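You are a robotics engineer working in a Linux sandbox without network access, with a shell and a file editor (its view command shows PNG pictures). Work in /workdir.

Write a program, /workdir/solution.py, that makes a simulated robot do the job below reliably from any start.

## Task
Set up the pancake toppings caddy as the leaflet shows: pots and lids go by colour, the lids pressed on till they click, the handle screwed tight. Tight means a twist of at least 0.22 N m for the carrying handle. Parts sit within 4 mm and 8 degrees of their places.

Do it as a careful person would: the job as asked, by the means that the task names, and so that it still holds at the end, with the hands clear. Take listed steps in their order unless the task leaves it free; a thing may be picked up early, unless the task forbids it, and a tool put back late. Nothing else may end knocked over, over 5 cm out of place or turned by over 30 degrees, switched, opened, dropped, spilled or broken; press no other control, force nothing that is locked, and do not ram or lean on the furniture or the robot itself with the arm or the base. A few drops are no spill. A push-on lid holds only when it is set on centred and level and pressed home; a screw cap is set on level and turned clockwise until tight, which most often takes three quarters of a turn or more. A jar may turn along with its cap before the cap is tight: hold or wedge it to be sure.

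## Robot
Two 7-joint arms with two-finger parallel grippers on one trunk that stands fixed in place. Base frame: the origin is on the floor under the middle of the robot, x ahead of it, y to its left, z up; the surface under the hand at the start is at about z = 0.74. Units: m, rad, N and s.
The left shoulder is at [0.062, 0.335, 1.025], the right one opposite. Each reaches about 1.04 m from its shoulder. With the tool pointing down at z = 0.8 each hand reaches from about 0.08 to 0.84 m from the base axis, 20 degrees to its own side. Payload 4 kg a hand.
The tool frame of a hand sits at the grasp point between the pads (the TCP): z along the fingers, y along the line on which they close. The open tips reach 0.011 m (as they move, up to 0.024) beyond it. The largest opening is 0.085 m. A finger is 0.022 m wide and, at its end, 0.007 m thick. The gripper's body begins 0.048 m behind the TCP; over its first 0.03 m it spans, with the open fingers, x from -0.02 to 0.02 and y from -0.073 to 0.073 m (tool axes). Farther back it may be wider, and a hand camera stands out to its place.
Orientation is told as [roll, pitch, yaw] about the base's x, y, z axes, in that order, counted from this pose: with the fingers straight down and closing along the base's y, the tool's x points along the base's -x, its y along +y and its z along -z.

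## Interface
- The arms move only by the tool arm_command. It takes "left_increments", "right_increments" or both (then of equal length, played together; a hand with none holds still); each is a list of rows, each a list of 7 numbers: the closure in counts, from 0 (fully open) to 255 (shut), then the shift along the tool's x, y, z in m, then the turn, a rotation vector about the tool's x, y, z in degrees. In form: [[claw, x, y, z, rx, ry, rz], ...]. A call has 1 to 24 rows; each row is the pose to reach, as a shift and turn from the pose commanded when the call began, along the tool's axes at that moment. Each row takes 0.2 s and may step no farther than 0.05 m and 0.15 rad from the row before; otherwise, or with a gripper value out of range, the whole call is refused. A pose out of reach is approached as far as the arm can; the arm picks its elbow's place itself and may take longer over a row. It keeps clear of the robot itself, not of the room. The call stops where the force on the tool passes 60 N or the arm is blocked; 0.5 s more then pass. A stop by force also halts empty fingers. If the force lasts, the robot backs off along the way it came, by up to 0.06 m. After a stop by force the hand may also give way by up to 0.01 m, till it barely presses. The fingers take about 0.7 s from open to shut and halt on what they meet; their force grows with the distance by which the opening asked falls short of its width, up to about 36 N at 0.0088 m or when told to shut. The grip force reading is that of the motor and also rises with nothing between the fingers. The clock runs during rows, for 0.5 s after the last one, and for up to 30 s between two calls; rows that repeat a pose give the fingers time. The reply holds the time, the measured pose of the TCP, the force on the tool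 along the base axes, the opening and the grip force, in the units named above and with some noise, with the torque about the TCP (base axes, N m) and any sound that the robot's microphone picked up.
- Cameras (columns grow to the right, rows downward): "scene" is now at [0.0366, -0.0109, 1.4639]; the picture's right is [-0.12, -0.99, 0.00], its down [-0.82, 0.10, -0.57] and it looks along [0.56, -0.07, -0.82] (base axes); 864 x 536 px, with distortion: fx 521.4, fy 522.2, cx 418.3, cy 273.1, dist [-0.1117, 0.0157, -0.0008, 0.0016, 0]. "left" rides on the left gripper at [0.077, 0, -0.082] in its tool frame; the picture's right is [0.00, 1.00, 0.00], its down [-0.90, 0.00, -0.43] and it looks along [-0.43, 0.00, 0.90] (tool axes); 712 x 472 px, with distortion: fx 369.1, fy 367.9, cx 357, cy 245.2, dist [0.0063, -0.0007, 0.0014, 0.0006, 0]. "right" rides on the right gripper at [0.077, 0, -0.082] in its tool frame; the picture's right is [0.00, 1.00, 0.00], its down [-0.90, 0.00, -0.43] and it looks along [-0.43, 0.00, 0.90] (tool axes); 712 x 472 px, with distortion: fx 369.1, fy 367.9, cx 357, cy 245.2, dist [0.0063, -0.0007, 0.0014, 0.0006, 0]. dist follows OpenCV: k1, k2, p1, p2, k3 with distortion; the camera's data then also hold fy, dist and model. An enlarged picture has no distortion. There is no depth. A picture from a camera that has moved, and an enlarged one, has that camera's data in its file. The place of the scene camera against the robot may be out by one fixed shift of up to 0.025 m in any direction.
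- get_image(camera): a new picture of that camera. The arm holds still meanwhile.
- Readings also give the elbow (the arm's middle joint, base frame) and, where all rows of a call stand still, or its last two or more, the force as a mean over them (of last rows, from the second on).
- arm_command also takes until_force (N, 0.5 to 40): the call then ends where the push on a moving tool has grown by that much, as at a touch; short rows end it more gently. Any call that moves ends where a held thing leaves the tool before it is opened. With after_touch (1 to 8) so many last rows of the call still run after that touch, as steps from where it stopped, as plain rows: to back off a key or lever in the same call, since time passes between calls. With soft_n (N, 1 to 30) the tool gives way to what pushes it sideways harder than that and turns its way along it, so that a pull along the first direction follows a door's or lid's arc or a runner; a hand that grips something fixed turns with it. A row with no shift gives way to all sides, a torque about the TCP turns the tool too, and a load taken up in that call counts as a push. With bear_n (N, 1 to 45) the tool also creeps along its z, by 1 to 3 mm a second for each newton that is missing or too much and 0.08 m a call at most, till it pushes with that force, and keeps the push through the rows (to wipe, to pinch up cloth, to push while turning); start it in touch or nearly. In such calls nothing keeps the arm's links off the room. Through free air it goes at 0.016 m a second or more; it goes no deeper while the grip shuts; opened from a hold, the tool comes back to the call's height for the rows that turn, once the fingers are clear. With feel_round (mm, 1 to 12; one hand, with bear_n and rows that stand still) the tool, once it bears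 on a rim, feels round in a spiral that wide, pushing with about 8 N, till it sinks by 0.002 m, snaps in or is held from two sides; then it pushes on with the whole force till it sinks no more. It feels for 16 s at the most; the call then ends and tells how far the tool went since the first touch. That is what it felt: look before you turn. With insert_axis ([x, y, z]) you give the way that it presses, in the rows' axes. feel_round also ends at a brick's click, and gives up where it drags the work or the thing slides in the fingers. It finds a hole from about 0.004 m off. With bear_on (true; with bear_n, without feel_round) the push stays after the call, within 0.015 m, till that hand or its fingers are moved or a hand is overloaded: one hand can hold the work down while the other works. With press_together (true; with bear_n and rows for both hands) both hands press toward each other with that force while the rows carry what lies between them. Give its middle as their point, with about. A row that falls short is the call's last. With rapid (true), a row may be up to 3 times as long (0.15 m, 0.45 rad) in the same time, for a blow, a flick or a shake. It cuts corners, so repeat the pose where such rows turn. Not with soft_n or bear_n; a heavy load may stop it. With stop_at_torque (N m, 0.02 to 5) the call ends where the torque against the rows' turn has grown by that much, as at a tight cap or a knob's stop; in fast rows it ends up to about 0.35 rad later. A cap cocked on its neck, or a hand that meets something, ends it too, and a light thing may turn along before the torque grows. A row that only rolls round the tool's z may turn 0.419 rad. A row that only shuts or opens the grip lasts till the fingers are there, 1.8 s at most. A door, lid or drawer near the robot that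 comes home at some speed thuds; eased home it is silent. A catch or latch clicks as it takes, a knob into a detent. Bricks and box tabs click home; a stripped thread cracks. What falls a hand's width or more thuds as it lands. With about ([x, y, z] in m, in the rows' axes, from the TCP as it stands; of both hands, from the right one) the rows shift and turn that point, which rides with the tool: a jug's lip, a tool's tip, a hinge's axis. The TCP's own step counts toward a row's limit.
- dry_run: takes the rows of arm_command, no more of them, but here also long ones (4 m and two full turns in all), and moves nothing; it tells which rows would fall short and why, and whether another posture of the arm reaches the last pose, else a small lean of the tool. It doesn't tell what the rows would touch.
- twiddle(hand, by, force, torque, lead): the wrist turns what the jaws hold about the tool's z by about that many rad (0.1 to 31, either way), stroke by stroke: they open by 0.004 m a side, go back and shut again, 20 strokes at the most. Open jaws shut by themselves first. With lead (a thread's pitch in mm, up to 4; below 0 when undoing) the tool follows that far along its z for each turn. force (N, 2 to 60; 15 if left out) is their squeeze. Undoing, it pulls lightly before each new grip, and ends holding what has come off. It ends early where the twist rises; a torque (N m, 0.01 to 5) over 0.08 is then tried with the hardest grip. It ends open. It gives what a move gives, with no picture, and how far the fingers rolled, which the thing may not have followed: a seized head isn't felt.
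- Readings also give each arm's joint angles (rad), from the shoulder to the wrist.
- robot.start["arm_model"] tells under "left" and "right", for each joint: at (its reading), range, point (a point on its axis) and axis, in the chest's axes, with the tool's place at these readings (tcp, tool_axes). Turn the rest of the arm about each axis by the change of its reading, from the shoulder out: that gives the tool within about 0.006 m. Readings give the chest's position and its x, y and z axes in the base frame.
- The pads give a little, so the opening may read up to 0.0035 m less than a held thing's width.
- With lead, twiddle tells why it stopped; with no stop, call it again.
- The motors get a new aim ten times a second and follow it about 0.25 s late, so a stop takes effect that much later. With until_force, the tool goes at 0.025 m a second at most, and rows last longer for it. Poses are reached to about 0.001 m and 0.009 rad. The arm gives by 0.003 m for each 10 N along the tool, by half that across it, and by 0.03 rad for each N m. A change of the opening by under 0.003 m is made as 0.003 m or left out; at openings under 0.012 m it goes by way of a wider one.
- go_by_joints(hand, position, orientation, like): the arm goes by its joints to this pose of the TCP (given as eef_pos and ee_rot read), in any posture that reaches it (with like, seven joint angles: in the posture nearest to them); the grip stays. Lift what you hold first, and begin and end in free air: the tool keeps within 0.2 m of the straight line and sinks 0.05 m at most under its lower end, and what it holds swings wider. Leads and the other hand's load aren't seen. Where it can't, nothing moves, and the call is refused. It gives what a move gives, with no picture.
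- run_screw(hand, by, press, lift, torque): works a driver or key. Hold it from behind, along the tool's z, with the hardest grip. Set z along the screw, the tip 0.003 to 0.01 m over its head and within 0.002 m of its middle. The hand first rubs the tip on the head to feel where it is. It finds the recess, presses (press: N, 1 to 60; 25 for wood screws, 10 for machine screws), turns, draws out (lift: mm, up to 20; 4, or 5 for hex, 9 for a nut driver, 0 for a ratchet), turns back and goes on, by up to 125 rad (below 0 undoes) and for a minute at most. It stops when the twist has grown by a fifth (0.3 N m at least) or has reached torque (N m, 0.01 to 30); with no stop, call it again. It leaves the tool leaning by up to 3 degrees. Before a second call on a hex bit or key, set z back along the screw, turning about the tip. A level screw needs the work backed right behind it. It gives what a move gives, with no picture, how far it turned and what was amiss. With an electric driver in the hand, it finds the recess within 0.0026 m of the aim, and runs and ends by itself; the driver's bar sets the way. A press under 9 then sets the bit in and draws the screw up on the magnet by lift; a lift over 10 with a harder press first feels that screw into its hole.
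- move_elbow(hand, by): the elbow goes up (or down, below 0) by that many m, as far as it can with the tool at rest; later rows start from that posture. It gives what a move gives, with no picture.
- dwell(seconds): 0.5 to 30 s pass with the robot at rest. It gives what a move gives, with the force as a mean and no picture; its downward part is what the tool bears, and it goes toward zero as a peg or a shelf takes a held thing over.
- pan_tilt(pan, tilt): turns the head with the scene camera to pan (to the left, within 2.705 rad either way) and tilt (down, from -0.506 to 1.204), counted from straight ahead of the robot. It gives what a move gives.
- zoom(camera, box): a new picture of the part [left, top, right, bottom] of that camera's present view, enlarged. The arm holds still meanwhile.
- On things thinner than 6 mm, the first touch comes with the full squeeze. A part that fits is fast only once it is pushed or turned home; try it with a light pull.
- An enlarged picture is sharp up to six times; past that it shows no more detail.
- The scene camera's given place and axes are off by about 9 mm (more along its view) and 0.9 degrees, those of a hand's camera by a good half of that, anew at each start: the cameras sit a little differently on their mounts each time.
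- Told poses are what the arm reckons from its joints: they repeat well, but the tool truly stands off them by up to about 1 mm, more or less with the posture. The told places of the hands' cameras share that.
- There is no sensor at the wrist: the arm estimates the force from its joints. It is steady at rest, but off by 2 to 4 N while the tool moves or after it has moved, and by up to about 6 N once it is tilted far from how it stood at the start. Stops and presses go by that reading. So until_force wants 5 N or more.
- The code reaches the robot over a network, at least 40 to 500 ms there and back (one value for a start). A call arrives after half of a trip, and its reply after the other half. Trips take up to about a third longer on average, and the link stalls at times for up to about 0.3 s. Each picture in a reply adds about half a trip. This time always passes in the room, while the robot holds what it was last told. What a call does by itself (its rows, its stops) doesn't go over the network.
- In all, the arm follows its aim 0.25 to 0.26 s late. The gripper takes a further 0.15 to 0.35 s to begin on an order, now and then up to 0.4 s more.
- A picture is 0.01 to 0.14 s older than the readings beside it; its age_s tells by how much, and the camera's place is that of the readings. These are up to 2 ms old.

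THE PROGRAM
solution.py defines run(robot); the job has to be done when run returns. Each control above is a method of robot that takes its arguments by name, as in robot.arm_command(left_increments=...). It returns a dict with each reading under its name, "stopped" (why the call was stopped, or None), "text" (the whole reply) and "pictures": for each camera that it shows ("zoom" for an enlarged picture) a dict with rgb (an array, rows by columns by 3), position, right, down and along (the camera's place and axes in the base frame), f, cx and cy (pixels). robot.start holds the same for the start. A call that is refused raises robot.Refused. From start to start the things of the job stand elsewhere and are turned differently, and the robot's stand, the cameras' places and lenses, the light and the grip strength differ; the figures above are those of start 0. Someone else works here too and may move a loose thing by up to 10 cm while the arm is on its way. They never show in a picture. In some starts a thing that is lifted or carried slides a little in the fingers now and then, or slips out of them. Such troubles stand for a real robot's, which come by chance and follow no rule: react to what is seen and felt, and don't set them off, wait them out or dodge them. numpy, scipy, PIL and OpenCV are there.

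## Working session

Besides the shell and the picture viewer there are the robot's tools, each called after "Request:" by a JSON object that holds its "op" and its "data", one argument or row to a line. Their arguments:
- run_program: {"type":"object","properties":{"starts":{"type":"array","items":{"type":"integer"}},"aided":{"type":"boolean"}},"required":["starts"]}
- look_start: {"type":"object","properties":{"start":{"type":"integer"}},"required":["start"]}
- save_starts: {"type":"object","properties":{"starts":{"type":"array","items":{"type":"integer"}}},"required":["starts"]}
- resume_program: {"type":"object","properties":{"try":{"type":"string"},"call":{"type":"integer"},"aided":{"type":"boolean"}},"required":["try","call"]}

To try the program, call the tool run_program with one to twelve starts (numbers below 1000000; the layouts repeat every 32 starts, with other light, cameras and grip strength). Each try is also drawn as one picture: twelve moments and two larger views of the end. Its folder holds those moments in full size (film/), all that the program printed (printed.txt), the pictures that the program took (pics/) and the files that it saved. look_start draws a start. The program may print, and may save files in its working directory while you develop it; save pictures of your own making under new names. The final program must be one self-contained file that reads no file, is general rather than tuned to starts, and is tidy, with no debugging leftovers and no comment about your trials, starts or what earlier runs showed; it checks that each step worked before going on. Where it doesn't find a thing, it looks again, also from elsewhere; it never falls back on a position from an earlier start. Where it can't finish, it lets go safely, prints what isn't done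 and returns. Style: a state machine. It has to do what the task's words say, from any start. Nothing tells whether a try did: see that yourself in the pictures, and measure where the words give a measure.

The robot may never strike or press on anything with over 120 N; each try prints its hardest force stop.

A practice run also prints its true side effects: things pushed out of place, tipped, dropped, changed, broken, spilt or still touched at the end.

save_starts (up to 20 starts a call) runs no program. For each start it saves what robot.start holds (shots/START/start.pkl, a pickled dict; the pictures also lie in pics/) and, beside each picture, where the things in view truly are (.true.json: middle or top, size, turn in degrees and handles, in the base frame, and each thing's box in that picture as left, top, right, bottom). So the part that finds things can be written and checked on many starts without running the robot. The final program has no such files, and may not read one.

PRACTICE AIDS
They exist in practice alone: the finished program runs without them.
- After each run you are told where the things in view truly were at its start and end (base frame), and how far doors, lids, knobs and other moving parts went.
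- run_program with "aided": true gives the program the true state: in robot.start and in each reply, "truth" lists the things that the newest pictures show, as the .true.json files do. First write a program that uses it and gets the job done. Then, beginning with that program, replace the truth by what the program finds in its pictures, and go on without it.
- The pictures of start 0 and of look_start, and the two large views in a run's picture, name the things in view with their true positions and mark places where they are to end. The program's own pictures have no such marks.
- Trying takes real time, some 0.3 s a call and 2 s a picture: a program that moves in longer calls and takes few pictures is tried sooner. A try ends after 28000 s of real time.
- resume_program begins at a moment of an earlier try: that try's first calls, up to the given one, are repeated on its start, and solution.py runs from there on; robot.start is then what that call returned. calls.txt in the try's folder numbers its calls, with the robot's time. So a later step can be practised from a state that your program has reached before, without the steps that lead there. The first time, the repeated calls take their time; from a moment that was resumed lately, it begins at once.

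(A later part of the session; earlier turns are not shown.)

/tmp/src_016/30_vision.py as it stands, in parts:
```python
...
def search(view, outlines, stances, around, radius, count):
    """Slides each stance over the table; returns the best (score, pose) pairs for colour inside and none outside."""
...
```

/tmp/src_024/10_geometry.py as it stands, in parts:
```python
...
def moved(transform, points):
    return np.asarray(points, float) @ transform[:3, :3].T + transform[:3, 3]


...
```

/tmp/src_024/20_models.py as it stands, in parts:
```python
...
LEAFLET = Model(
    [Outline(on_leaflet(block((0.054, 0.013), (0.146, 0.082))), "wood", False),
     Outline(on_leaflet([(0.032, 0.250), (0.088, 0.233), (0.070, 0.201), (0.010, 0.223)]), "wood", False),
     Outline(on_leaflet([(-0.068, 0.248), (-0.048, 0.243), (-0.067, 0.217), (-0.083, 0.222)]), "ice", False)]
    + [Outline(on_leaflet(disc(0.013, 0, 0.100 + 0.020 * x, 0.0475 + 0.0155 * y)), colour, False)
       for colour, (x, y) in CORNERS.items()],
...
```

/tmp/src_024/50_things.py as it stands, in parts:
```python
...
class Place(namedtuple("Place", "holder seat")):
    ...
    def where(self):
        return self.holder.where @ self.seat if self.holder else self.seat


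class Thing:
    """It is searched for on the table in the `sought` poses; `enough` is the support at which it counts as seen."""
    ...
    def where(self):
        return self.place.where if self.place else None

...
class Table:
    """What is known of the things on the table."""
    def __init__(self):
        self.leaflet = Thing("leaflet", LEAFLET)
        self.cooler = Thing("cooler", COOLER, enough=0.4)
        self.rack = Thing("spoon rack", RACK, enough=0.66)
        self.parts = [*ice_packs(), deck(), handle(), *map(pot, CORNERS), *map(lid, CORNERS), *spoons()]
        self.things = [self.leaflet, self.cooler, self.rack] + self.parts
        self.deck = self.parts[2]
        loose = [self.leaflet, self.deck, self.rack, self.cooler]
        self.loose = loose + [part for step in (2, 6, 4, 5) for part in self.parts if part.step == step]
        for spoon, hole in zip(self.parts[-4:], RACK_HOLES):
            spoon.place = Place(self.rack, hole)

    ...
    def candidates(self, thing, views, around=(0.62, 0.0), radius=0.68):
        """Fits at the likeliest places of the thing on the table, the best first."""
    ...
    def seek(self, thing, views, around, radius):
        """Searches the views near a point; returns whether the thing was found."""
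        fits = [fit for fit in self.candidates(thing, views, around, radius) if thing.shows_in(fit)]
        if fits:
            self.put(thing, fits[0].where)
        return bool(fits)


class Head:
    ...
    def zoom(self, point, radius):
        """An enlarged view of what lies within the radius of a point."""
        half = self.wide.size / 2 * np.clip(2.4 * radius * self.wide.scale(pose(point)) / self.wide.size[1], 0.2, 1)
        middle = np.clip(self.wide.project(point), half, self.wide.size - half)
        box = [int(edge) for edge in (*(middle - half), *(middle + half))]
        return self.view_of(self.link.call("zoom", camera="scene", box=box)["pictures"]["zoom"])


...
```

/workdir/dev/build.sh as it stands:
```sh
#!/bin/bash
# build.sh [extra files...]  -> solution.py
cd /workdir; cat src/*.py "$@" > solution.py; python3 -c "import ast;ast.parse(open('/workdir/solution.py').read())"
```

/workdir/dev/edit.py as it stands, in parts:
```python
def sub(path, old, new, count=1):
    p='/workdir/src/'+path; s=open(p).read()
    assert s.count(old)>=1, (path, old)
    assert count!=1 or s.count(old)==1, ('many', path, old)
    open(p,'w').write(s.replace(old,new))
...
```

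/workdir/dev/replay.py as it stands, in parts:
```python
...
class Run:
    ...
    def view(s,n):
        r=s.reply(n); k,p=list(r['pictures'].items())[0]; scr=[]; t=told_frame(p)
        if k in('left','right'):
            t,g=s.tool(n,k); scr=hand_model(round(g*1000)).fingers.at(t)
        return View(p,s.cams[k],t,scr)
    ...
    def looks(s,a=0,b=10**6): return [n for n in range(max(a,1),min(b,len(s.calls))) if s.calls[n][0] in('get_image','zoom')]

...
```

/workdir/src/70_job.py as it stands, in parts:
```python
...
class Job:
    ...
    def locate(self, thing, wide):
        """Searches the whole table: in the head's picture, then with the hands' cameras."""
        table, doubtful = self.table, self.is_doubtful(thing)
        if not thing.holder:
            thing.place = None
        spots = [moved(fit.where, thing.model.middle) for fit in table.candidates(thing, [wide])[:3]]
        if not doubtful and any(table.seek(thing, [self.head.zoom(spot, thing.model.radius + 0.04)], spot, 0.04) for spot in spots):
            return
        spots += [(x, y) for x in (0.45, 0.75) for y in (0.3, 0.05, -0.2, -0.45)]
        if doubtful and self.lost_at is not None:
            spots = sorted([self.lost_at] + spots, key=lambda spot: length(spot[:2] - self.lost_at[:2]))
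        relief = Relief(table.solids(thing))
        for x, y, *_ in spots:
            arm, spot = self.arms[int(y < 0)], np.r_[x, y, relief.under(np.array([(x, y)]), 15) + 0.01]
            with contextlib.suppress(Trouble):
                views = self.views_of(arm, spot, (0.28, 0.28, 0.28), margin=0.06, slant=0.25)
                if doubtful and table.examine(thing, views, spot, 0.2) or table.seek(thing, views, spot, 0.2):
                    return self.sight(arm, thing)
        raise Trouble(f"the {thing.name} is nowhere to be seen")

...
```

Request:
{"op": "run_program", "data": {
  "starts": [131,96,97,98,100,101,102,103],
  "aided": true
}}

```text
start 131: the program ran to its end; ended at 742 s after 260 calls; force stops 0; side effects: none; picture: runs/027_start131/film.png
truly, at the start (base frame, m): marble cooler middle [0.582, -0.031, 0.783], turned -102.0 degrees; ice pack middle [0.735, 0.087, 0.748], turned 0.0 degrees; ice pack middle [0.735, -0.08, 0.748], turned 0.0 degrees; sour cream pot middle [0.708, -0.293, 0.766], turned 15.0 degrees; apple sauce pot middle [0.54, -0.21, 0.766], turned -98.0 degrees; chives pot middle [0.701, -0.216, 0.766], turned -88.0 degrees; cranberry pot middle [0.618, -0.305, 0.766], turned -74.0 degrees; caddy deck middle [0.466, 0.266, 0.754], turned 18.0 degrees; topping spoon middle [0.745, 0.435, 0.809], turned -87.0 degrees; topping spoon middle [0.748, 0.385, 0.809], turned -87.0 degrees; topping spoon middle [0.75, 0.335, 0.809], turned -87.0 degrees; topping spoon middle [0.752, 0.285, 0.809], turned -87.0 degrees; blue pot lid middle [0.892, -0.339, 0.752], turned -65.0 degrees; yellow pot lid middle [0.528, -0.299, 0.752], turned -50.0 degrees; green pot lid middle [0.694, -0.451, 0.752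], turned -75.0 degrees; red pot lid middle [0.331, -0.202, 0.752], turned -127.0 degrees
truly, at the end (base frame, m): marble cooler middle [0.582, -0.031, 0.783], turned -102.0 degrees; ice pack middle [0.735, 0.087, 0.748], turned 0.0 degrees; ice pack middle [0.735, -0.08, 0.748], turned 0.0 degrees; sour cream pot middle [0.708, -0.293, 0.766], turned 15.0 degrees; apple sauce pot middle [0.54, -0.21, 0.766], turned -98.0 degrees; chives pot middle [0.701, -0.216, 0.766], turned -88.0 degrees; cranberry pot middle [0.618, -0.305, 0.766], turned -74.0 degrees; caddy deck middle [0.466, 0.266, 0.754], turned 18.0 degrees; topping spoon middle [0.745, 0.435, 0.809], turned -87.0 degrees; topping spoon middle [0.748, 0.385, 0.809], turned -87.0 degrees; topping spoon middle [0.75, 0.335, 0.809], turned -87.0 degrees; topping spoon middle [0.752, 0.285, 0.809], turned -87.0 degrees; blue pot lid middle [0.892, -0.339, 0.752], turned -65.0 degrees; yellow pot lid middle [0.528, -0.299, 0.752], turned -50.0 degrees; green pot lid middle [0.694, -0.451, 0.752], turned -75.0 degrees; red pot lid middle [0.331, -0.202, 0.752], turned -127.0 degrees
survey: the leaflet is nowhere to be seen
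survey: the leaflet is nowhere to be seen
survey: the leaflet is nowhere to be seen
Not done: ice pack, ice pack, deck, handle, red pot, green pot, yellow pot, blue pot, red lid, green lid, yellow lid, blue lid, spoon, spoon, spoon, spoon

start 96: the program ran to its end; ended at 371 s after 129 calls; force stops 0; side effects: none; picture: runs/027_start96/film.png
truly, at the start (base frame, m): marble cooler middle [0.544, -0.046, 0.783], turned 0.0 degrees; ice pack middle [0.734, 0.028, 0.748], turned -2.0 degrees; ice pack middle [0.741, -0.14, 0.748], turned -2.0 degrees; sour cream pot middle [0.73, -0.348, 0.766], turned -145.0 degrees; apple sauce pot middle [0.524, -0.201, 0.766], turned -114.0 degrees; chives pot middle [0.625, -0.26, 0.766], turned -74.0 degrees; cranberry pot middle [0.631, -0.348, 0.766], turned 116.0 degrees; caddy deck middle [0.466, 0.157, 0.754], turned 178.0 degrees; topping spoon middle [0.739, 0.376, 0.809], turned -94.0 degrees; topping spoon middle [0.736, 0.326, 0.809], turned -94.0 degrees; topping spoon middle [0.733, 0.276, 0.809], turned -94.0 degrees; topping spoon middle [0.73, 0.226, 0.809], turned -94.0 degrees; blue pot lid middle [0.723, -0.444, 0.752], turned -70.0 degrees; yellow pot lid middle [0.339, -0.32, 0.752], turned 121.0 degrees; green pot lid middle [0.552, -0.468, 0.752], turned 172.0 degrees; red pot lid middle [0.505, -0.291, 0.752], turned 77.0 degrees
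truly, at the end (base frame, m): marble cooler middle [0.544, -0.046, 0.783], turned 0.0 degrees; ice pack middle [0.734, 0.028, 0.748], turned -2.0 degrees; ice pack middle [0.741, -0.14, 0.748], turned -2.0 degrees; sour cream pot middle [0.73, -0.348, 0.766], turned -145.0 degrees; apple sauce pot middle [0.524, -0.201, 0.766], turned -114.0 degrees; chives pot middle [0.625, -0.26, 0.766], turned -74.0 degrees; cranberry pot middle [0.631, -0.348, 0.766], turned 116.0 degrees; caddy deck middle [0.466, 0.157, 0.754], turned 178.0 degrees; topping spoon middle [0.739, 0.376, 0.809], turned -94.0 degrees; topping spoon middle [0.736, 0.326, 0.809], turned -94.0 degrees; topping spoon middle [0.733, 0.276, 0.809], turned -94.0 degrees; topping spoon middle [0.73, 0.226, 0.809], turned -94.0 degrees; blue pot lid middle [0.723, -0.444, 0.752], turned -70.0 degrees; yellow pot lid middle [0.339, -0.32, 0.752], turned 121.0 degrees; green pot lid middle [0.552, -0.468, 0.752], turned 172.0 degrees; red pot lid middle [0.505, -0.291, 0.752], turned 77.0 degrees
survey: the leaflet is nowhere to be seen
Not done: ice pack, ice pack, deck, handle, red pot, green pot, yellow pot, blue pot, red lid, green lid, yellow lid, blue lid, spoon, spoon, spoon, spoon

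start 97: the program ran to its end; ended at 571 s after 214 calls; force stops 0; side effects: none; picture: runs/027_start97/film.png
truly, at the start (base frame, m): marble cooler middle [0.49, 0.009, 0.783], turned 69.0 degrees; ice pack middle [0.735, 0.08, 0.748], turned 0.0 degrees; ice pack middle [0.687, -0.074, 0.748], turned 170.0 degrees; sour cream pot middle [0.769, -0.291, 0.766], turned -69.0 degrees; apple sauce pot middle [0.549, -0.192, 0.766], turned -146.0 degrees; chives pot middle [0.698, -0.203, 0.766], turned -78.0 degrees; cranberry pot middle [0.647, -0.309, 0.766], turned -57.0 degrees; caddy deck middle [0.489, 0.353, 0.754], turned -174.0 degrees; topping spoon middle [0.73, 0.443, 0.809], turned -81.0 degrees; topping spoon middle [0.737, 0.393, 0.809], turned -81.0 degrees; topping spoon middle [0.745, 0.344, 0.809], turned -81.0 degrees; topping spoon middle [0.752, 0.295, 0.809], turned -81.0 degrees; blue pot lid middle [0.774, -0.428, 0.752], turned -23.0 degrees; yellow pot lid middle [0.468, -0.342, 0.752], turned 170.0 degrees; green pot lid middle [0.496, -0.468, 0.752], turned -141.0 degrees; red pot lid middle [0.453, -0.198, 0.752], turned -100.0 degrees
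truly, at the end (base frame, m): marble cooler middle [0.49, 0.009, 0.783], turned 69.0 degrees; ice pack middle [0.735, 0.08, 0.748], turned 0.0 degrees; ice pack middle [0.687, -0.074, 0.748], turned 170.0 degrees; sour cream pot middle [0.769, -0.291, 0.766], turned -69.0 degrees; apple sauce pot middle [0.549, -0.192, 0.766], turned -146.0 degrees; chives pot middle [0.698, -0.203, 0.766], turned -78.0 degrees; cranberry pot middle [0.647, -0.309, 0.766], turned -57.0 degrees; caddy deck middle [0.489, 0.353, 0.754], turned -174.0 degrees; topping spoon middle [0.73, 0.443, 0.809], turned -81.0 degrees; topping spoon middle [0.737, 0.393, 0.809], turned -81.0 degrees; topping spoon middle [0.745, 0.344, 0.809], turned -81.0 degrees; topping spoon middle [0.752, 0.295, 0.809], turned -81.0 degrees; blue pot lid middle [0.774, -0.428, 0.752], turned -23.0 degrees; yellow pot lid middle [0.468, -0.342, 0.752], turned 170.0 degrees; green pot lid middle [0.496, -0.468, 0.752], turned -141.0 degrees; red pot lid middle [0.453, -0.198, 0.752], turned -100.0 degrees
survey: the leaflet is nowhere to be seen
survey: the leaflet is nowhere to be seen
Not done: ice pack, ice pack, deck, handle, red pot, green pot, yellow pot, blue pot, red lid, green lid, yellow lid, blue lid, spoon, spoon, spoon, spoon

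start 98: the program ran to its end; ended at 85 s after 42 calls; force stops 0; side effects: none; picture: runs/027_start98/film.png
truly, at the start (base frame, m): marble cooler middle [0.524, 0.068, 0.783], turned -172.0 degrees; ice pack middle [0.708, -0.039, 0.748], turned -176.0 degrees; ice pack middle [0.785, -0.03, 0.748], turned 0.0 degrees; sour cream pot middle [0.751, -0.231, 0.766], turned -80.0 degrees; apple sauce pot middle [0.677, -0.17, 0.766], turned -83.0 degrees; chives pot middle [0.771, -0.158, 0.766], turned -94.0 degrees; cranberry pot middle [0.675, -0.248, 0.766], turned -103.0 degrees; caddy deck middle [0.456, 0.318, 0.754], turned 78.0 degrees; topping spoon middle [0.691, 0.481, 0.809], turned -90.0 degrees; topping spoon middle [0.69, 0.431, 0.809], turned -90.0 degrees; topping spoon middle [0.69, 0.381, 0.809], turned -90.0 degrees; topping spoon middle [0.69, 0.331, 0.809], turned -90.0 degrees; blue pot lid middle [0.86, -0.333, 0.752], turned -96.0 degrees; yellow pot lid middle [0.569, -0.199, 0.752], turned -101.0 degrees; green pot lid middle [0.594, -0.353, 0.752], turned 23.0 degrees; red pot lid middle [0.399, -0.096, 0.752], turned -33.0 degrees
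truly, at the end (base frame, m): marble cooler middle [0.524, 0.068, 0.783], turned -172.0 degrees; ice pack middle [0.708, -0.039, 0.748], turned -176.0 degrees; ice pack middle [0.785, -0.03, 0.748], turned 0.0 degrees; sour cream pot middle [0.751, -0.231, 0.766], turned -80.0 degrees; apple sauce pot middle [0.677, -0.17, 0.766], turned -83.0 degrees; chives pot middle [0.771, -0.158, 0.766], turned -94.0 degrees; cranberry pot middle [0.675, -0.248, 0.766], turned -103.0 degrees; caddy deck middle [0.456, 0.318, 0.754], turned 78.0 degrees; topping spoon middle [0.691, 0.481, 0.809], turned -90.0 degrees; topping spoon middle [0.69, 0.431, 0.809], turned -90.0 degrees; topping spoon middle [0.69, 0.381, 0.809], turned -90.0 degrees; topping spoon middle [0.69, 0.331, 0.809], turned -90.0 degrees; blue pot lid middle [0.86, -0.333, 0.752], turned -96.0 degrees; yellow pot lid middle [0.569, -0.199, 0.752], turned -101.0 degrees; green pot lid middle [0.594, -0.353, 0.752], turned 23.0 degrees; red pot lid middle [0.399, -0.096, 0.752], turned -33.0 degrees
Not done: ice pack, ice pack, deck, handle, red pot, green pot, yellow pot, blue pot, red lid, green lid, yellow lid, blue lid, spoon, spoon, spoon, spoon

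start 100: the program ran to its end; ended at 588 s after 218 calls; force stops 0; side effects: none; picture: runs/027_start100/film.png
truly, at the start (base frame, m): marble cooler middle [0.384, -0.169, 0.783], turned 49.0 degrees; ice pack middle [0.69, -0.061, 0.748], turned 86.0 degrees; ice pack middle [0.695, -0.196, 0.748], turned 67.0 degrees; sour cream pot middle [0.774, -0.392, 0.766], turned -93.0 degrees; apple sauce pot middle [0.605, -0.306, 0.766], turned 68.0 degrees; chives pot middle [0.689, -0.366, 0.766], turned -77.0 degrees; cranberry pot middle [0.61, -0.399, 0.766], turned -91.0 degrees; caddy deck middle [0.479, 0.152, 0.754], turned 38.0 degrees; topping spoon middle [0.729, 0.304, 0.809], turned -92.0 degrees; topping spoon middle [0.727, 0.254, 0.809], turned -92.0 degrees; topping spoon middle [0.726, 0.204, 0.809], turned -92.0 degrees; topping spoon middle [0.724, 0.154, 0.809], turned -92.0 degrees; blue pot lid middle [0.797, -0.531, 0.752], turned 98.0 degrees; yellow pot lid middle [0.522, -0.464, 0.752], turned 85.0 degrees; green pot lid middle [0.533, -0.568, 0.752], turned -13.0 degrees; red pot lid middle [0.413, -0.402, 0.752], turned -149.0 degrees
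truly, at the end (base frame, m): marble cooler middle [0.384, -0.169, 0.783], turned 49.0 degrees; ice pack middle [0.69, -0.061, 0.748], turned 86.0 degrees; ice pack middle [0.695, -0.196, 0.748], turned 67.0 degrees; sour cream pot middle [0.774, -0.392, 0.766], turned -93.0 degrees; apple sauce pot middle [0.605, -0.306, 0.766], turned 68.0 degrees; chives pot middle [0.689, -0.366, 0.766], turned -77.0 degrees; cranberry pot middle [0.61, -0.399, 0.766], turned -91.0 degrees; caddy deck middle [0.479, 0.152, 0.754], turned 38.0 degrees; topping spoon middle [0.729, 0.304, 0.809], turned -92.0 degrees; topping spoon middle [0.727, 0.254, 0.809], turned -92.0 degrees; topping spoon middle [0.726, 0.204, 0.809], turned -92.0 degrees; topping spoon middle [0.724, 0.154, 0.809], turned -92.0 degrees; blue pot lid middle [0.797, -0.531, 0.752], turned 98.0 degrees; yellow pot lid middle [0.522, -0.464, 0.752], turned 85.0 degrees; green pot lid middle [0.533, -0.568, 0.752], turned -13.0 degrees; red pot lid middle [0.413, -0.402, 0.752], turned -149.0 degrees
survey: the leaflet is nowhere to be seen
survey: the leaflet is nowhere to be seen
Not done: ice pack, ice pack, deck, handle, red pot, green pot, yellow pot, blue pot, red lid, green lid, yellow lid, blue lid, spoon, spoon, spoon, spoon

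start 101: the program ran to its end; ended at 364 s after 125 calls; force stops 0; side effects: none; picture: runs/027_start101/film.png
truly, at the start (base frame, m): marble cooler middle [0.53, -0.108, 0.783], turned 4.0 degrees; ice pack middle [0.735, 0.03, 0.748], turned 0.0 degrees; ice pack middle [0.719, -0.151, 0.748], turned 177.0 degrees; sour cream pot middle [0.801, -0.377, 0.766], turned 112.0 degrees; apple sauce pot middle [0.613, -0.259, 0.766], turned -85.0 degrees; chives pot middle [0.694, -0.307, 0.766], turned -78.0 degrees; cranberry pot middle [0.615, -0.367, 0.766], turned -88.0 degrees; caddy deck middle [0.408, 0.212, 0.754], turned -139.0 degrees; topping spoon middle [0.696, 0.373, 0.809], turned -83.0 degrees; topping spoon middle [0.703, 0.323, 0.809], turned -83.0 degrees; topping spoon middle [0.709, 0.273, 0.809], turned -83.0 degrees; topping spoon middle [0.715, 0.224, 0.809], turned -83.0 degrees; blue pot lid middle [0.76, -0.528, 0.752], turned 174.0 degrees; yellow pot lid middle [0.534, -0.342, 0.752], turned -100.0 degrees; green pot lid middle [0.621, -0.463, 0.752], turned 119.0 degrees; red pot lid middle [0.526, -0.256, 0.752], turned -91.0 degrees
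truly, at the end (base frame, m): marble cooler middle [0.53, -0.108, 0.783], turned 4.0 degrees; ice pack middle [0.735, 0.03, 0.748], turned 0.0 degrees; ice pack middle [0.719, -0.151, 0.748], turned 177.0 degrees; sour cream pot middle [0.801, -0.377, 0.766], turned 112.0 degrees; apple sauce pot middle [0.613, -0.259, 0.766], turned -85.0 degrees; chives pot middle [0.694, -0.307, 0.766], turned -78.0 degrees; cranberry pot middle [0.615, -0.367, 0.766], turned -88.0 degrees; caddy deck middle [0.408, 0.212, 0.754], turned -139.0 degrees; topping spoon middle [0.696, 0.373, 0.809], turned -83.0 degrees; topping spoon middle [0.703, 0.323, 0.809], turned -83.0 degrees; topping spoon middle [0.709, 0.273, 0.809], turned -83.0 degrees; topping spoon middle [0.715, 0.224, 0.809], turned -83.0 degrees; blue pot lid middle [0.76, -0.528, 0.752], turned 174.0 degrees; yellow pot lid middle [0.534, -0.342, 0.752], turned -100.0 degrees; green pot lid middle [0.621, -0.463, 0.752], turned 119.0 degrees; red pot lid middle [0.526, -0.256, 0.752], turned -91.0 degrees
survey: the leaflet is nowhere to be seen
Not done: ice pack, ice pack, deck, handle, red pot, green pot, yellow pot, blue pot, red lid, green lid, yellow lid, blue lid, spoon, spoon, spoon, spoon

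start 102: the program ran to its end; ended at 320 s after 122 calls; force stops 0; side effects: none; picture: runs/027_start102/film.png
truly, at the start (base frame, m): marble cooler middle [0.552, -0.034, 0.783], turned 9.0 degrees; ice pack middle [0.725, 0.096, 0.748], turned 0.0 degrees; ice pack middle [0.735, -0.08, 0.748], turned 0.0 degrees; sour cream pot middle [0.743, -0.289, 0.766], turned 86.0 degrees; apple sauce pot middle [0.635, -0.22, 0.766], turned -92.0 degrees; chives pot middle [0.724, -0.202, 0.766], turned -80.0 degrees; cranberry pot middle [0.627, -0.293, 0.766], turned -89.0 degrees; caddy deck middle [0.487, 0.25, 0.754], turned 108.0 degrees; topping spoon middle [0.731, 0.428, 0.809], turned -90.0 degrees; topping spoon middle [0.732, 0.378, 0.809], turned -90.0 degrees; topping spoon middle [0.732, 0.328, 0.809], turned -90.0 degrees; topping spoon middle [0.732, 0.278, 0.809], turned -90.0 degrees; blue pot lid middle [0.766, -0.464, 0.752], turned 91.0 degrees; yellow pot lid middle [0.439, -0.291, 0.752], turned -17.0 degrees; green pot lid middle [0.552, -0.435, 0.752], turned -59.0 degrees; red pot lid middle [0.552, -0.196, 0.752], turned -115.0 degrees
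truly, at the end (base frame, m): marble cooler middle [0.552, -0.034, 0.783], turned 9.0 degrees; ice pack middle [0.725, 0.096, 0.748], turned 0.0 degrees; ice pack middle [0.735, -0.08, 0.748], turned 0.0 degrees; sour cream pot middle [0.743, -0.289, 0.766], turned 86.0 degrees; apple sauce pot middle [0.635, -0.22, 0.766], turned -92.0 degrees; chives pot middle [0.724, -0.202, 0.766], turned -80.0 degrees; cranberry pot middle [0.627, -0.293, 0.766], turned -89.0 degrees; caddy deck middle [0.487, 0.25, 0.754], turned 108.0 degrees; topping spoon middle [0.731, 0.428, 0.809], turned -90.0 degrees; topping spoon middle [0.732, 0.378, 0.809], turned -90.0 degrees; topping spoon middle [0.732, 0.328, 0.809], turned -90.0 degrees; topping spoon middle [0.732, 0.278, 0.809], turned -90.0 degrees; blue pot lid middle [0.766, -0.464, 0.752], turned 91.0 degrees; yellow pot lid middle [0.439, -0.291, 0.752], turned -17.0 degrees; green pot lid middle [0.552, -0.435, 0.752], turned -59.0 degrees; red pot lid middle [0.552, -0.196, 0.752], turned -115.0 degrees
survey: the leaflet is nowhere to be seen
Not done: ice pack, ice pack, deck, handle, red pot, green pot, yellow pot, blue pot, red lid, green lid, yellow lid, blue lid, spoon, spoon, spoon, spoon

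start 103: the program ran to its end; ended at 2133 s after 768 calls; force stops 0; side effects: none; picture: runs/027_start103/film.png
truly, at the start (base frame, m): marble cooler middle [0.451, -0.018, 0.783], turned 26.0 degrees; ice pack middle [0.729, 0.069, 0.748], turned 3.0 degrees; ice pack middle [0.652, 0.063, 0.748], turned -178.0 degrees; sour cream pot middle [0.764, -0.306, 0.766], turned -98.0 degrees; apple sauce pot middle [0.588, -0.21, 0.766], turned 82.0 degrees; chives pot middle [0.675, -0.168, 0.766], turned -96.0 degrees; cranberry pot middle [0.601, -0.316, 0.766], turned -108.0 degrees; caddy deck middle [0.456, 0.259, 0.754], turned -78.0 degrees; topping spoon middle [0.699, 0.443, 0.809], turned -90.0 degrees; topping spoon middle [0.699, 0.393, 0.809], turned -90.0 degrees; topping spoon middle [0.699, 0.343, 0.809], turned -90.0 degrees; topping spoon middle [0.698, 0.293, 0.809], turned -90.0 degrees; blue pot lid middle [0.699, -0.428, 0.752], turned -169.0 degrees; yellow pot lid middle [0.472, -0.368, 0.752], turned -57.0 degrees; green pot lid middle [0.606, -0.445, 0.752], turned -81.0 degrees; red pot lid middle [0.448, -0.205, 0.752], turned -179.0 degrees
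truly, at the end (base frame, m): marble cooler middle [0.451, -0.018, 0.783], turned 26.0 degrees; ice pack middle [0.729, 0.069, 0.748], turned 3.0 degrees; ice pack middle [0.652, 0.063, 0.748], turned -178.0 degrees; sour cream pot middle [0.764, -0.306, 0.766], turned -98.0 degrees; apple sauce pot middle [0.588, -0.21, 0.766], turned 82.0 degrees; chives pot middle [0.675, -0.168, 0.766], turned -96.0 degrees; cranberry pot middle [0.601, -0.316, 0.766], turned -108.0 degrees; caddy deck middle [0.456, 0.259, 0.754], turned -78.0 degrees; topping spoon middle [0.699, 0.443, 0.809], turned -90.0 degrees; topping spoon middle [0.699, 0.393, 0.809], turned -90.0 degrees; topping spoon middle [0.699, 0.343, 0.809], turned -90.0 degrees; topping spoon middle [0.698, 0.293, 0.809], turned -90.0 degrees; blue pot lid middle [0.699, -0.428, 0.752], turned -169.0 degrees; yellow pot lid middle [0.472, -0.368, 0.752], turned -57.0 degrees; green pot lid middle [0.606, -0.445, 0.752], turned -81.0 degrees; red pot lid middle [0.448, -0.205, 0.752], turned -179.0 degrees
survey: the leaflet is nowhere to be seen
survey: the leaflet is nowhere to be seen
survey: the leaflet is nowhere to be seen
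survey: the leaflet is nowhere to be seen
survey: the leaflet is nowhere to be seen
survey: the leaflet is nowhere to be seen
survey: the leaflet is nowhere to be seen
survey: the leaflet is nowhere to be seen
survey: the leaflet is nowhere to be seen
survey: the leaflet is nowhere to be seen
Not done: ice pack, ice pack, deck, handle, red pot, green pot, yellow pot, blue pot, red lid, green lid, yellow lid, blue lid, spoon, spoon, spoon, spoon
```

```bash
cd /workdir; for s in 96 103 98; do echo == $s; grep -nE "leaflet|SURVEY|TROUBLE" runs/027_start$s/log.txt | head -14 | cut -c1-190; done; echo; grep -h "fit conf leaflet" runs/023_*/log.txt runs/026*/log.txt | cut -c1-100 | head -40
```

```text
== 96
2:4|19   cand leaflet None 0.67/177@(822.6 -69.9) 0.66/177@(832.8 -67.8) 0.61/176@(805.4 -73.9)
21:26|84 SURVEY  
22:28|90   cand leaflet None 0.96/178@(791.6 -73.2) 0.58/177@(775.8 -77.9)
23:29|90   cand leaflet 0.04 0.26/211@(832.1 -73.9) 0.13/191@(883.9 -94.9)
24:30|90   cand leaflet 0.04 0.45/211@(803.8 -71.2)
25:38|115   cand leaflet 0.2 0.53/842@(798.9 -79.6) 0.52/842@(798.9 -79.6) 0.53/842@(798.9 -79.6)
26:45|133   cand leaflet 0.2 0.47/837@(797.8 -82.4) 0.47/837@(797.8 -82.4) 0.47/837@(797.8 -82.4)
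27:53|156   cand leaflet 0.2 0.10/727@(352.6 331.0) 0.09/595@(376.1 269.9) 0.04/572@(381.5 263.7)
28:59|170   cand leaflet 0.2 0.02/452@(410.8 -46.0)
29:66|192   cand leaflet 0.2 0.01/714@(362.8 -162.9) 0.01/607@(495.0 -315.9)
30:72|208   cand leaflet 0.2 0.04/616@(629.2 -371.4) 0.02/667@(472.8 -416.2) 0.02/568@(256.9 -456.1)
31:80|234   cand leaflet 0.2 0.21/136@(783.1 86.3) 0.15/136@(824.7 90.2)
32:88|258   cand leaflet 0.2 0.64/391@(798.4 -82.8) 0.64/392@(798.2 -82.8)
33:93|276   fit conf leaflet 0.19/490 (2.2 -6.3 0.0)0.1d 
== 103
2:4|9   cand leaflet None 0.61/184@(824.7 -29.6) 0.55/183@(812.9 -32.5) 0.43/184@(837.0 -26.7)
21:27|71 SURVEY  
22:29|77   cand leaflet None 0.84/186@(795.5 -20.1)
23:30|77   cand leaflet 0.04 0.25/211@(839.5 -20.1) 0.20/178@(902.4 -60.3)
24:38|100   cand leaflet 0.2 0.35/958@(797.4 -22.7) 0.34/958@(797.4 -22.7) 0.34/958@(797.5 -22.6)
25:46|123   cand leaflet 0.2 0.08/851@(341.0 354.7) 0.08/853@(371.4 301.6) 0.04/721@(397.5 209.8)
26:52|137   cand leaflet 0.2 0.02/822@(438.5 32.9) 0.03/528@(371.2 -67.4)
27:59|156   cand leaflet 0.2 0.06/231@(552.4 -330.8) 0.03/659@(320.6 -346.2) 0.03/796@(422.5 -227.1)
28:65|169   cand leaflet 0.2 0.04/326@(532.6 -362.2) 0.03/152@(492.3 -333.3) 0.02/634@(617.7 -362.0)
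29:73|194   cand leaflet 0.2 0.22/251@(789.8 158.5) 0.23/170@(808.0 138.5) 0.13/245@(848.7 163.5)
30:81|217   cand leaflet 0.2 0.53/590@(800.0 -25.5) 0.53/590@(800.0 -25.5) 0.54/590@(800.0 -25.5)
31:90|246   cand leaflet 0.2 0.58/643@(795.8 -23.1) 0.57/643@(795.9 -23.1) 0.58/643@(795.8 -23.1)
32:97|268   cand leaflet 0.2 0.06/740@(684.2 -572.0) 0.02/811@(633.3 -338.0) 0.02/791@(701.8 -318.1)
33:97|268 TROUBLE the leaflet is nowhere to be seen
== 98
2:4|8   cand leaflet None 0.88/177@(855.5 0.6) 0.77/163@(862.2 1.8)
21:26|66 SURVEY  
22:28|73   cand leaflet None 0.94/177@(845.1 32.2) 0.66/172@(854.7 33.3) 0.59/177@(824.4 26.7)
23:29|73   cand leaflet 0.04 0.30/188@(870.9 33.8)
24:30|73   cand leaflet 0.04
25:31|73   cand leaflet 0.04 0.65/211@(847.6 32.2)
52:42|73 KNOWN leaflet deckT(-0.5 0.6 -0.1)-0.2d spoon rack coolerT(-1.2 -1.5 0.0)0.4d ice packT(0.3 -0.3 -0.1)0.8d ice packT(-0.3 -0.7 -0.4)0.2d red lidT(-1.4 -0.6 0.0) green lidT(-2.2 -0.3

29|90   fit conf leaflet 0.87/177 (-18.7 12.4 0.0)0.4d 
587|1069   fit conf leaflet 0.89/177 (-0.0 -0.1 0.0)0.0d 
29|87   fit conf leaflet 0.88/182 (-15.2 -13.9 0.0)0.6d 
29|84   fit conf leaflet 0.88/187 (9.1 -3.3 0.0)0.5d 
29|102   fit conf leaflet 0.89/181 (-34.8 11.6 0.0)3.3d 
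29|79   fit conf leaflet 0.90/176 (8.0 -13.0 0.0)1.0d 
62|128   fit conf leaflet 0.93/176 (0.2 -0.1 0.0)0.0d 
368|765   fit conf leaflet 0.94/176 (0.6 0.3 0.0)0.3d 
28|79   fit conf leaflet 0.87/177 (-13.5 14.7 0.0)0.4d 
232|569   fit conf leaflet 0.85/177 (0.1 0.1 0.0)0.0d 
29|81   fit conf leaflet 0.92/178 (-25.3 -0.9 -0.0)2.5d 
29|79   fit conf leaflet 0.91/170 (-42.7 7.6 -0.0)2.7d 
29|83   fit conf leaflet 0.87/179 (-20.3 -10.9 0.0)3.4d 
89|184   fit conf leaflet 0.85/179 (-0.4 -0.1 0.0)0.2d 
201|426   fit conf leaflet 0.84/179 (0.3 0.1 0.0)0.1d 
29|79   fit conf leaflet 0.85/178 (-2.8 3.2 0.0)2.3d 
87|165   fit conf leaflet 0.87/178 (-0.3 -0.1 0.0)0.1d 
29|80   fit conf leaflet 0.92/181 (-44.9 -16.5 -0.0)2.8d 
29|93   fit conf leaflet 0.87/178 (-26.9 6.1 -0.0)2.8d 
464|894   fit conf leaflet 0.90/178 (-0.9 -0.3 0.0)0.4d 
29|79   fit conf leaflet 0.89/179 (-26.7 -2.7 0.0)3.5d 
201|452   fit conf leaflet 0.90/179 (-1.1 -0.0 0.0)0.5d 
28|88   fit conf leaflet 0.73/174 (-62.4 0.4 -0.0)3.1d 
93|273   fit conf leaflet 0.93/174 (-3.4 -0.8 0.0)1.6d 
158|456   fit conf leaflet 0.89/174 (0.5 0.2 0.0)0.1d 
224|643   fit conf leaflet 0.93/174 (-0.3 -0.0 0.0)0.1d 
289|829   fit conf leaflet 0.91/174 (0.2 -0.0 0.0)0.2d 
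355|1017   fit conf leaflet 0.88/174 (-0.1 -0.1 0.0)0.1d 
29|84   fit conf leaflet 0.89/181 (-34.5 -13.7 0.0)2.8d 
75|172   fit conf leaflet 0.87/181 (-0.1 -0.2 0.0)0.2d 
273|628   fit conf leaflet 0.86/181 (-0.2 -0.2 0.0)0.1d 
350|788   fit conf leaflet 0.87/181 (0.0 -0.1 0.0)0.2d 
576|1225   fit conf leaflet 0.87/181 (-0.7 -0.3 0.0)0.3d 
645|1397   fit conf leaflet 0.84/177 (0.9 -0.2 0.0)0.3d 
841|1808   fit conf leaflet 0.86/181 (-0.2 0.4 0.0)0.0d 
29|90   fit conf leaflet 0.86/177 (-19.9 12.1 0.0)0.9d 
74|151   fit conf leaflet 0.89/177 (-0.0 -0.2 0.0)0.1d 
287|603   fit conf leaflet 0.86/177 (-0.0 0.1 0.0)0.1d 
395|797   fit conf leaflet 0.89/177 (0.1 -0.2 0.0)0.0d 
461|925   fit conf leaflet 0.88/177 (-0.5 -0.1 0.0)0.1d 
```

```bash
cd /workdir; cat dev/replay.py; cat dev/t66.py; for s in 131 96 97 98 100 101 102 103; do echo == $s; grep -E "cand (spoon rack|cooler|deck|ice pack|handle)" runs/027_start$s/log.txt | awk -F'|' '$1>20' | sed -E 's/^([0-9]+)\|[0-9]+ +cand/\1/' | cut -c1-60 | tr '\n' ';' | cut -c1-700; echo; done
```

```text
"""replay.py run_dir : exec helpers; load(run) -> calls list; view(run,n) -> View with the calibration of that run"""
exec(open('/workdir/dev/lib.py').read())
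import re
class Run:
    def __init__(s,name):
        s.d='/workdir/runs/'+name; f=open(s.d+'/replies.pkl','rb'); s.start=pickle.load(f); s.calls=[None]
        while True:
            try: s.calls.append(pickle.load(f))
            except Exception: break
        s.log=open(s.d+'/log.txt').read(); m=re.findall(r'calib True \[([^\]]*)\]',s.log)[-3:]
        s.cams={}
        for i,k in enumerate(('left','right','scene')):
            p=dict(s.start['pictures'][k],rgb=cv2.imread(s.d+f'/pics/000_{k}.png')[...,::-1])
            s.cams[k]=Camera(p,told_frame(p) if i==2 else toolpose(s.start,k))
            if len(m)==3: s.cams[k].mount=from_step(np.array(m[i].split(),float)/1000)
        s.cams['zoom']=s.cams.get('scene')
        s.files=dict(zip(s.looks(),sorted((f for f in glob.glob(s.d+'/pics/*.png') if '/000_' not in f),key=lambda f:int(os.path.basename(f).split('_')[0]))))
    def reply(s,n):
        r=dict(s.calls[n][2]); r['pictures']={k:dict(p,rgb=cv2.imread(s.files[n])[...,::-1].copy()) for k,p in r['pictures'].items()}
        return r
    def tool(s,n,h):
        while h+'_eef_pos' not in s.calls[n][2]: n-=1
        return toolpose(s.calls[n][2],h),s.calls[n][2][h+'_finger_gap']
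    def view(s,n):
        r=s.reply(n); k,p=list(r['pictures'].items())[0]; scr=[]; t=told_frame(p)
        if k in('left','right'):
            t,g=s.tool(n,k); scr=hand_model(round(g*1000)).fingers.at(t)
        return View(p,s.cams[k],t,scr)
    def truth(s,n): return truth_of(s.calls[n][2].get('truth',[]))
    def looks(s,a=0,b=10**6): return [n for n in range(max(a,1),min(b,len(s.calls))) if s.calls[n][0] in('get_image','zoom')]

def load_state(run,name):
    """Table and arms as they were at a saved state"""
    st=pickle.load(open(f'/workdir/runs/{run}/state_{name}.pkl','rb')); t=Table()
    for th,(pl,done,_) in zip(t.things,st['things']):
        th.place=pl and Place(t.things[pl[0]] if pl[0] is not None else None,pl[1])
        if done is not None: th.done=done
    L=Link(FakeRobot(0)); arms=[Arm(L,n) for n in('left','right')]
    for a,s in zip(arms,st['shoulders']): a.shoulder=s; set_tool(a,a.home)
    return t,arms,(t.things[st['part']] if st['part'] else None)
exec(open('/workdir/dev/replay.py').read())
R=Run('026_start131'); t,arms,part=load_state('026_start131','91_recover'); v=R.view(28)
print('handle',t.parts[3].middle)
print([('%.2f'%f.support,f.where[:2,3]) for f in t.candidates(t.rack,[v])][:2])
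t.parts[3].place=None
print([('%.2f'%f.support,f.where[:2,3]) for f in t.candidates(t.rack,[v])][:2])
== 131
248 spoon rack None 0.92/121@(747.7 360.4) 0.70/120@(750.7 3;249 spoon rack 0.04 0.91/360@(746.5 359.4) 0.79/357@(746.8 3;249 cooler None 0.69/364@(580.6 -30.7)T(-1.4 0.3 0.0)-0.0d 0;250 cooler 0.04 0.69/718@(580.3 -31.1)T(-1.7 -0.1 0.0)-0.2d ;250 ice pack None 1.00/30@(734.5 -80.4)T(-0.5 -0.4 -0.0)0.5d;251 ice pack 0.04 1.00/127@(732.8 -81.0)T(-2.2 -1.0 -0.0)0.3;255 handle None 0.93/30@(769.4 251.3) 0.24/10@(1000.3 210.3);256 handle 0.04 0.62/86@(768.6 250.5);

== 96
118 spoon rack None 0.96/115@(733.1 300.5) 0.96/115@(733.1 3;119 spoon rack 0.04 0.90/354@(731.9 300.1) 0.90/354@(731.9 3;119 cooler None 0.79/410@(541.6 -45.3)T(-2.4 0.7 0.0)-0.1d 0;120 cooler 0.04 0.77/848@(541.9 -45.7)T(-2.1 0.3 0.0)-0.1d 0;124 handle None 1.00/27@(865.9 228.9) 0.60/20@(982.8 178.7) ;125 handle 0.04 0.81/64@(863.3 227.1) 0.25/87@(839.9 229.2) ;

== 97
201 spoon rack None 0.96/138@(742.1 369.7) 0.96/138@(742.1 3;202 spoon rack 0.04 0.94/365@(741.2 369.5) 0.51/358@(750.3 3;202 cooler None 0.75/457@(488.7 9.0)T(-1.3 -0.0 0.0)0.2d 0.7;203 cooler 0.04 0.82/750@(489.0 8.7)T(-1.0 -0.3 -0.0)-0.0d 0;203 ice pack None 1.00/46@(736.2 79.9)T(1.2 -0.1 -0.0)-0.0d ;204 ice pack 0.04 1.00/174@(734.4 79.6)T(-0.6 -0.4 0.0)-0.1d;204 ice pack None 1.00/47@(687.8 -74.6)T(0.8 -0.6 -0.0)-0.2d;205 ice pack 0.04 1.00/175@(686.1 -74.6)T(-0.9 -0.6 0.0)-0.2;209 handle None 0.96/45@(721.1 209.3) 0.40/35@(807.5 192.0) ;210 handle 0.04 0.59/125@(719.1 207.7) 0.29/107@(802.4 153.1;

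== 98
31 spoon rack None 0.98/116@(689.9 406.5) 0.98/116@(689.9 40;32 spoon rack 0.04 0.95/355@(688.5 405.3) 0.45/350@(688.1 33;32 cooler None 0.85/418@(522.2 66.9)T(-1.8 -1.1 0.0)0.6d 0.8;33 cooler 0.04 0.78/851@(522.8 66.5)T(-1.2 -1.5 0.0)0.4d 0.7;37 handle None 1.00/43@(726.5 119.6) 0.35/37@(735.2 174.1) 0;38 handle 0.04 0.66/102@(724.3 118.9);

== 100
207 spoon rack None 0.99/122@(727.5 228.5) 0.99/122@(727.5 2;208 spoon rack 0.04 0.95/351@(726.4 227.6) 0.95/351@(726.4 2;208 cooler None 0.74/435@(383.0 -168.6)T(-1.0 0.4 0.0)-0.0d ;209 cooler 0.04 0.78/769@(383.0 -169.3)T(-1.0 -0.3 0.0)-0.1d;213 handle None 0.97/36@(789.8 69.3) 0.49/37@(534.7 497.7) 0;214 handle 0.04 0.67/94@(788.8 68.7) 0.29/101@(690.9 45.8) 0;

== 101
113 spoon rack None 0.94/130@(707.1 299.0) 0.95/130@(707.1 2;114 spoon rack 0.04 0.91/359@(706.2 298.2) 0.79/357@(706.9 2;114 cooler None 0.80/452@(527.7 -108.2)T(-2.3 -0.2 0.0)-0.2d;115 cooler 0.04 0.78/853@(526.3 -109.0)T(-3.7 -1.0 0.0)-0.3d;115 ice pack None 1.00/41@(736.2 29.5)T(1.2 -0.5 -0.0)0.5d;116 ice pack 0.04 1.00/175@(734.3 29.2)T(-0.7 -0.8 0.0)-0.1d;120 handle None 0.65/34@(768.9 126.4) 0.38/16@(986.9 166.2) ;121 handle 0.04 0.54/101@(763.0 130.9) 0.33/102@(670.1 130.0;

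== 102
110 spoon rack None 0.99/131@(733.3 354.1) 0.99/131@(733.3 3;111 spoon rack 0.04 0.94/356@(731.8 353.3) 0.94/356@(731.8 3;111 cooler None 0.74/467@(549.2 -34.5)T(-2.8 -0.5 0.0)-0.1d ;112 cooler 0.04 0.62/848@(548.1 -34.9)T(-3.9 -0.9 0.0)0.1d 0;112 ice pack None 1.00/31@(735.2 -81.1)T(0.2 -1.1 -0.0)0.1d;113 ice pack 0.04 1.00/124@(733.5 -81.0)T(-1.5 -1.0 0.0)-0.2;117 handle None 1.00/37@(686.7 271.4);118 handle 0.04 0.69/110@(686.6 271.3) 0.20/103@(658.2 227.7;

== 103
```

```bash
cd /workdir; python3 - <<'E'
exec(open('dev/edit.py').read())
sub('70_job.py', """        if not doubtful and any(table.seek(thing, [self.head.zoom(spot, thing.model.radius + 0.04)], spot, 0.04) for spot in spots):
            return
""", """        for spot in [] if doubtful else spots:
            zoomed = self.head.zoom(spot, thing.model.radius + 0.04)
            if table.seek(thing, [zoomed], spot, max(0.04, thing.model.radius / 2)):
                return
""")
sub('50_things.py', 'Thing("leaflet", LEAFLET)', 'Thing("leaflet", LEAFLET, enough=0.45)')
E
cat > dev/t67.py <<'E'
exec(open('/workdir/dev/replay.py').read())
for s in (131,96,97,98,100,101,102,103):
    R=Run('027_start%d'%s); t=Table()
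    n=int(re.search(r'^(\d+)\|\d+ SURVEY',R.log,re.M).group(1)); L=R.looks(n+1)
    w,z=R.view(L[0]),R.view(L[1])
    f=t.candidates(t.leaflet,[w]); spot=moved(f[0].where,LEAFLET.middle)
    g=t.candidates(t.leaflet,[z],spot,LEAFLET.radius/2)
    print(s,[('%.2f'%x.support,(x.where[:2,3]*1000).round()) for x in f[:1]],[('%.2f'%x.support,(x.where[:2,3]*1000).round()) for x in g[:3]])
E
head -12 dev/lib.py; python3 dev/t67.py
```

```text
import pickle,glob,json,sys,os
sys.path.insert(0,'/workdir/dev')
from mont import mont
for _f in sorted(glob.glob('/workdir/src/*.py')): exec(compile(open(_f).read(),_f,'exec'))
from scipy.optimize import least_squares
np.set_printoptions(precision=4,suppress=True,linewidth=200)
def yaw_of(w): return bearing(w[:2,0])
def pic(r): return list(r['pictures'].values())[0]
def bgr(v,g=170): return np.clip(v.rgb*g,0,255).astype(np.uint8)[...,::-1].copy()
def draw(v,items,reach=0.002,k=2,crop=None,g=170):
    im=cv2.resize(bgr(v,g),None,fx=k,fy=k,interpolation=cv2.INTER_CUBIC); allp=[]
    for outlines,where in items:
131 [('0.91', array([787., -44.]))] [('0.77', array([786., -45.]))]
96 [('0.95', array([792., -73.]))] [('0.75', array([789., -74.])), ('0.74', array([789., -74.]))]
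97 [('0.89', array([803., -21.]))] [('0.82', array([801., -21.]))]
98 [('0.94', array([845.,  32.]))] [('0.77', array([843.,  31.])), ('0.53', array([850.,  33.]))]
100 [('0.92', array([ 804., -123.]))] [('0.78', array([ 802., -123.])), ('0.77', array([ 802., -123.]))]
101 [('0.90', array([797., -77.]))] [('0.79', array([795., -77.]))]
102 [('0.80', array([786.,  92.]))] [('0.77', array([785.,  91.])), ('0.52', array([793.,  93.]))]
103 [('0.85', array([796., -20.]))] [('0.75', array([795., -20.]))]
```

```bash
cd /workdir; dev/build.sh; awk 'length>120 {print FILENAME":"FNR": "length}' src/*.py; python3 -m pyflakes solution.py 2>&1 | head; python3 - <<'E'
import ast,re
src=open('/workdir/solution.py').read(); tree=ast.parse(src)
names=[]
for n in ast.walk(tree):
    if isinstance(n,(ast.FunctionDef,ast.ClassDef)): names.append(n.name)
for n in tree.body:
    if isinstance(n,ast.Assign):
        for t in n.targets:
            names+= [e.id for e in ast.walk(t) if isinstance(e,ast.Name)]
for n in sorted(set(names)):
    if len(re.findall(r'\b'+n+r'\b',src))<2: print('unused',n)
E
```

```text
src/20_models.py:78: 122
src/30_vision.py:257: 129
src/30_vision.py:382: 127
src/30_vision.py:385: 129
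src/30_vision.py:428: 121
src/40_arm.py:204: 125
src/50_things.py:110: 125
src/50_things.py:130: 122
src/50_things.py:147: 127
src/50_things.py:153: 121
src/50_things.py:167: 121
src/50_things.py:249: 125
src/50_things.py:257: 123
src/50_things.py:287: 121
src/50_things.py:295: 125
src/50_things.py:300: 122
src/50_things.py:309: 121
src/50_things.py:320: 122
src/50_things.py:322: 122
src/60_planning.py:122: 121
src/60_planning.py:142: 123
src/60_planning.py:166: 127
src/70_job.py:83: 123
src/70_job.py:355: 121
src/70_job.py:398: 122
src/70_job.py:483: 122
python3.13: No module named pyflakes
```

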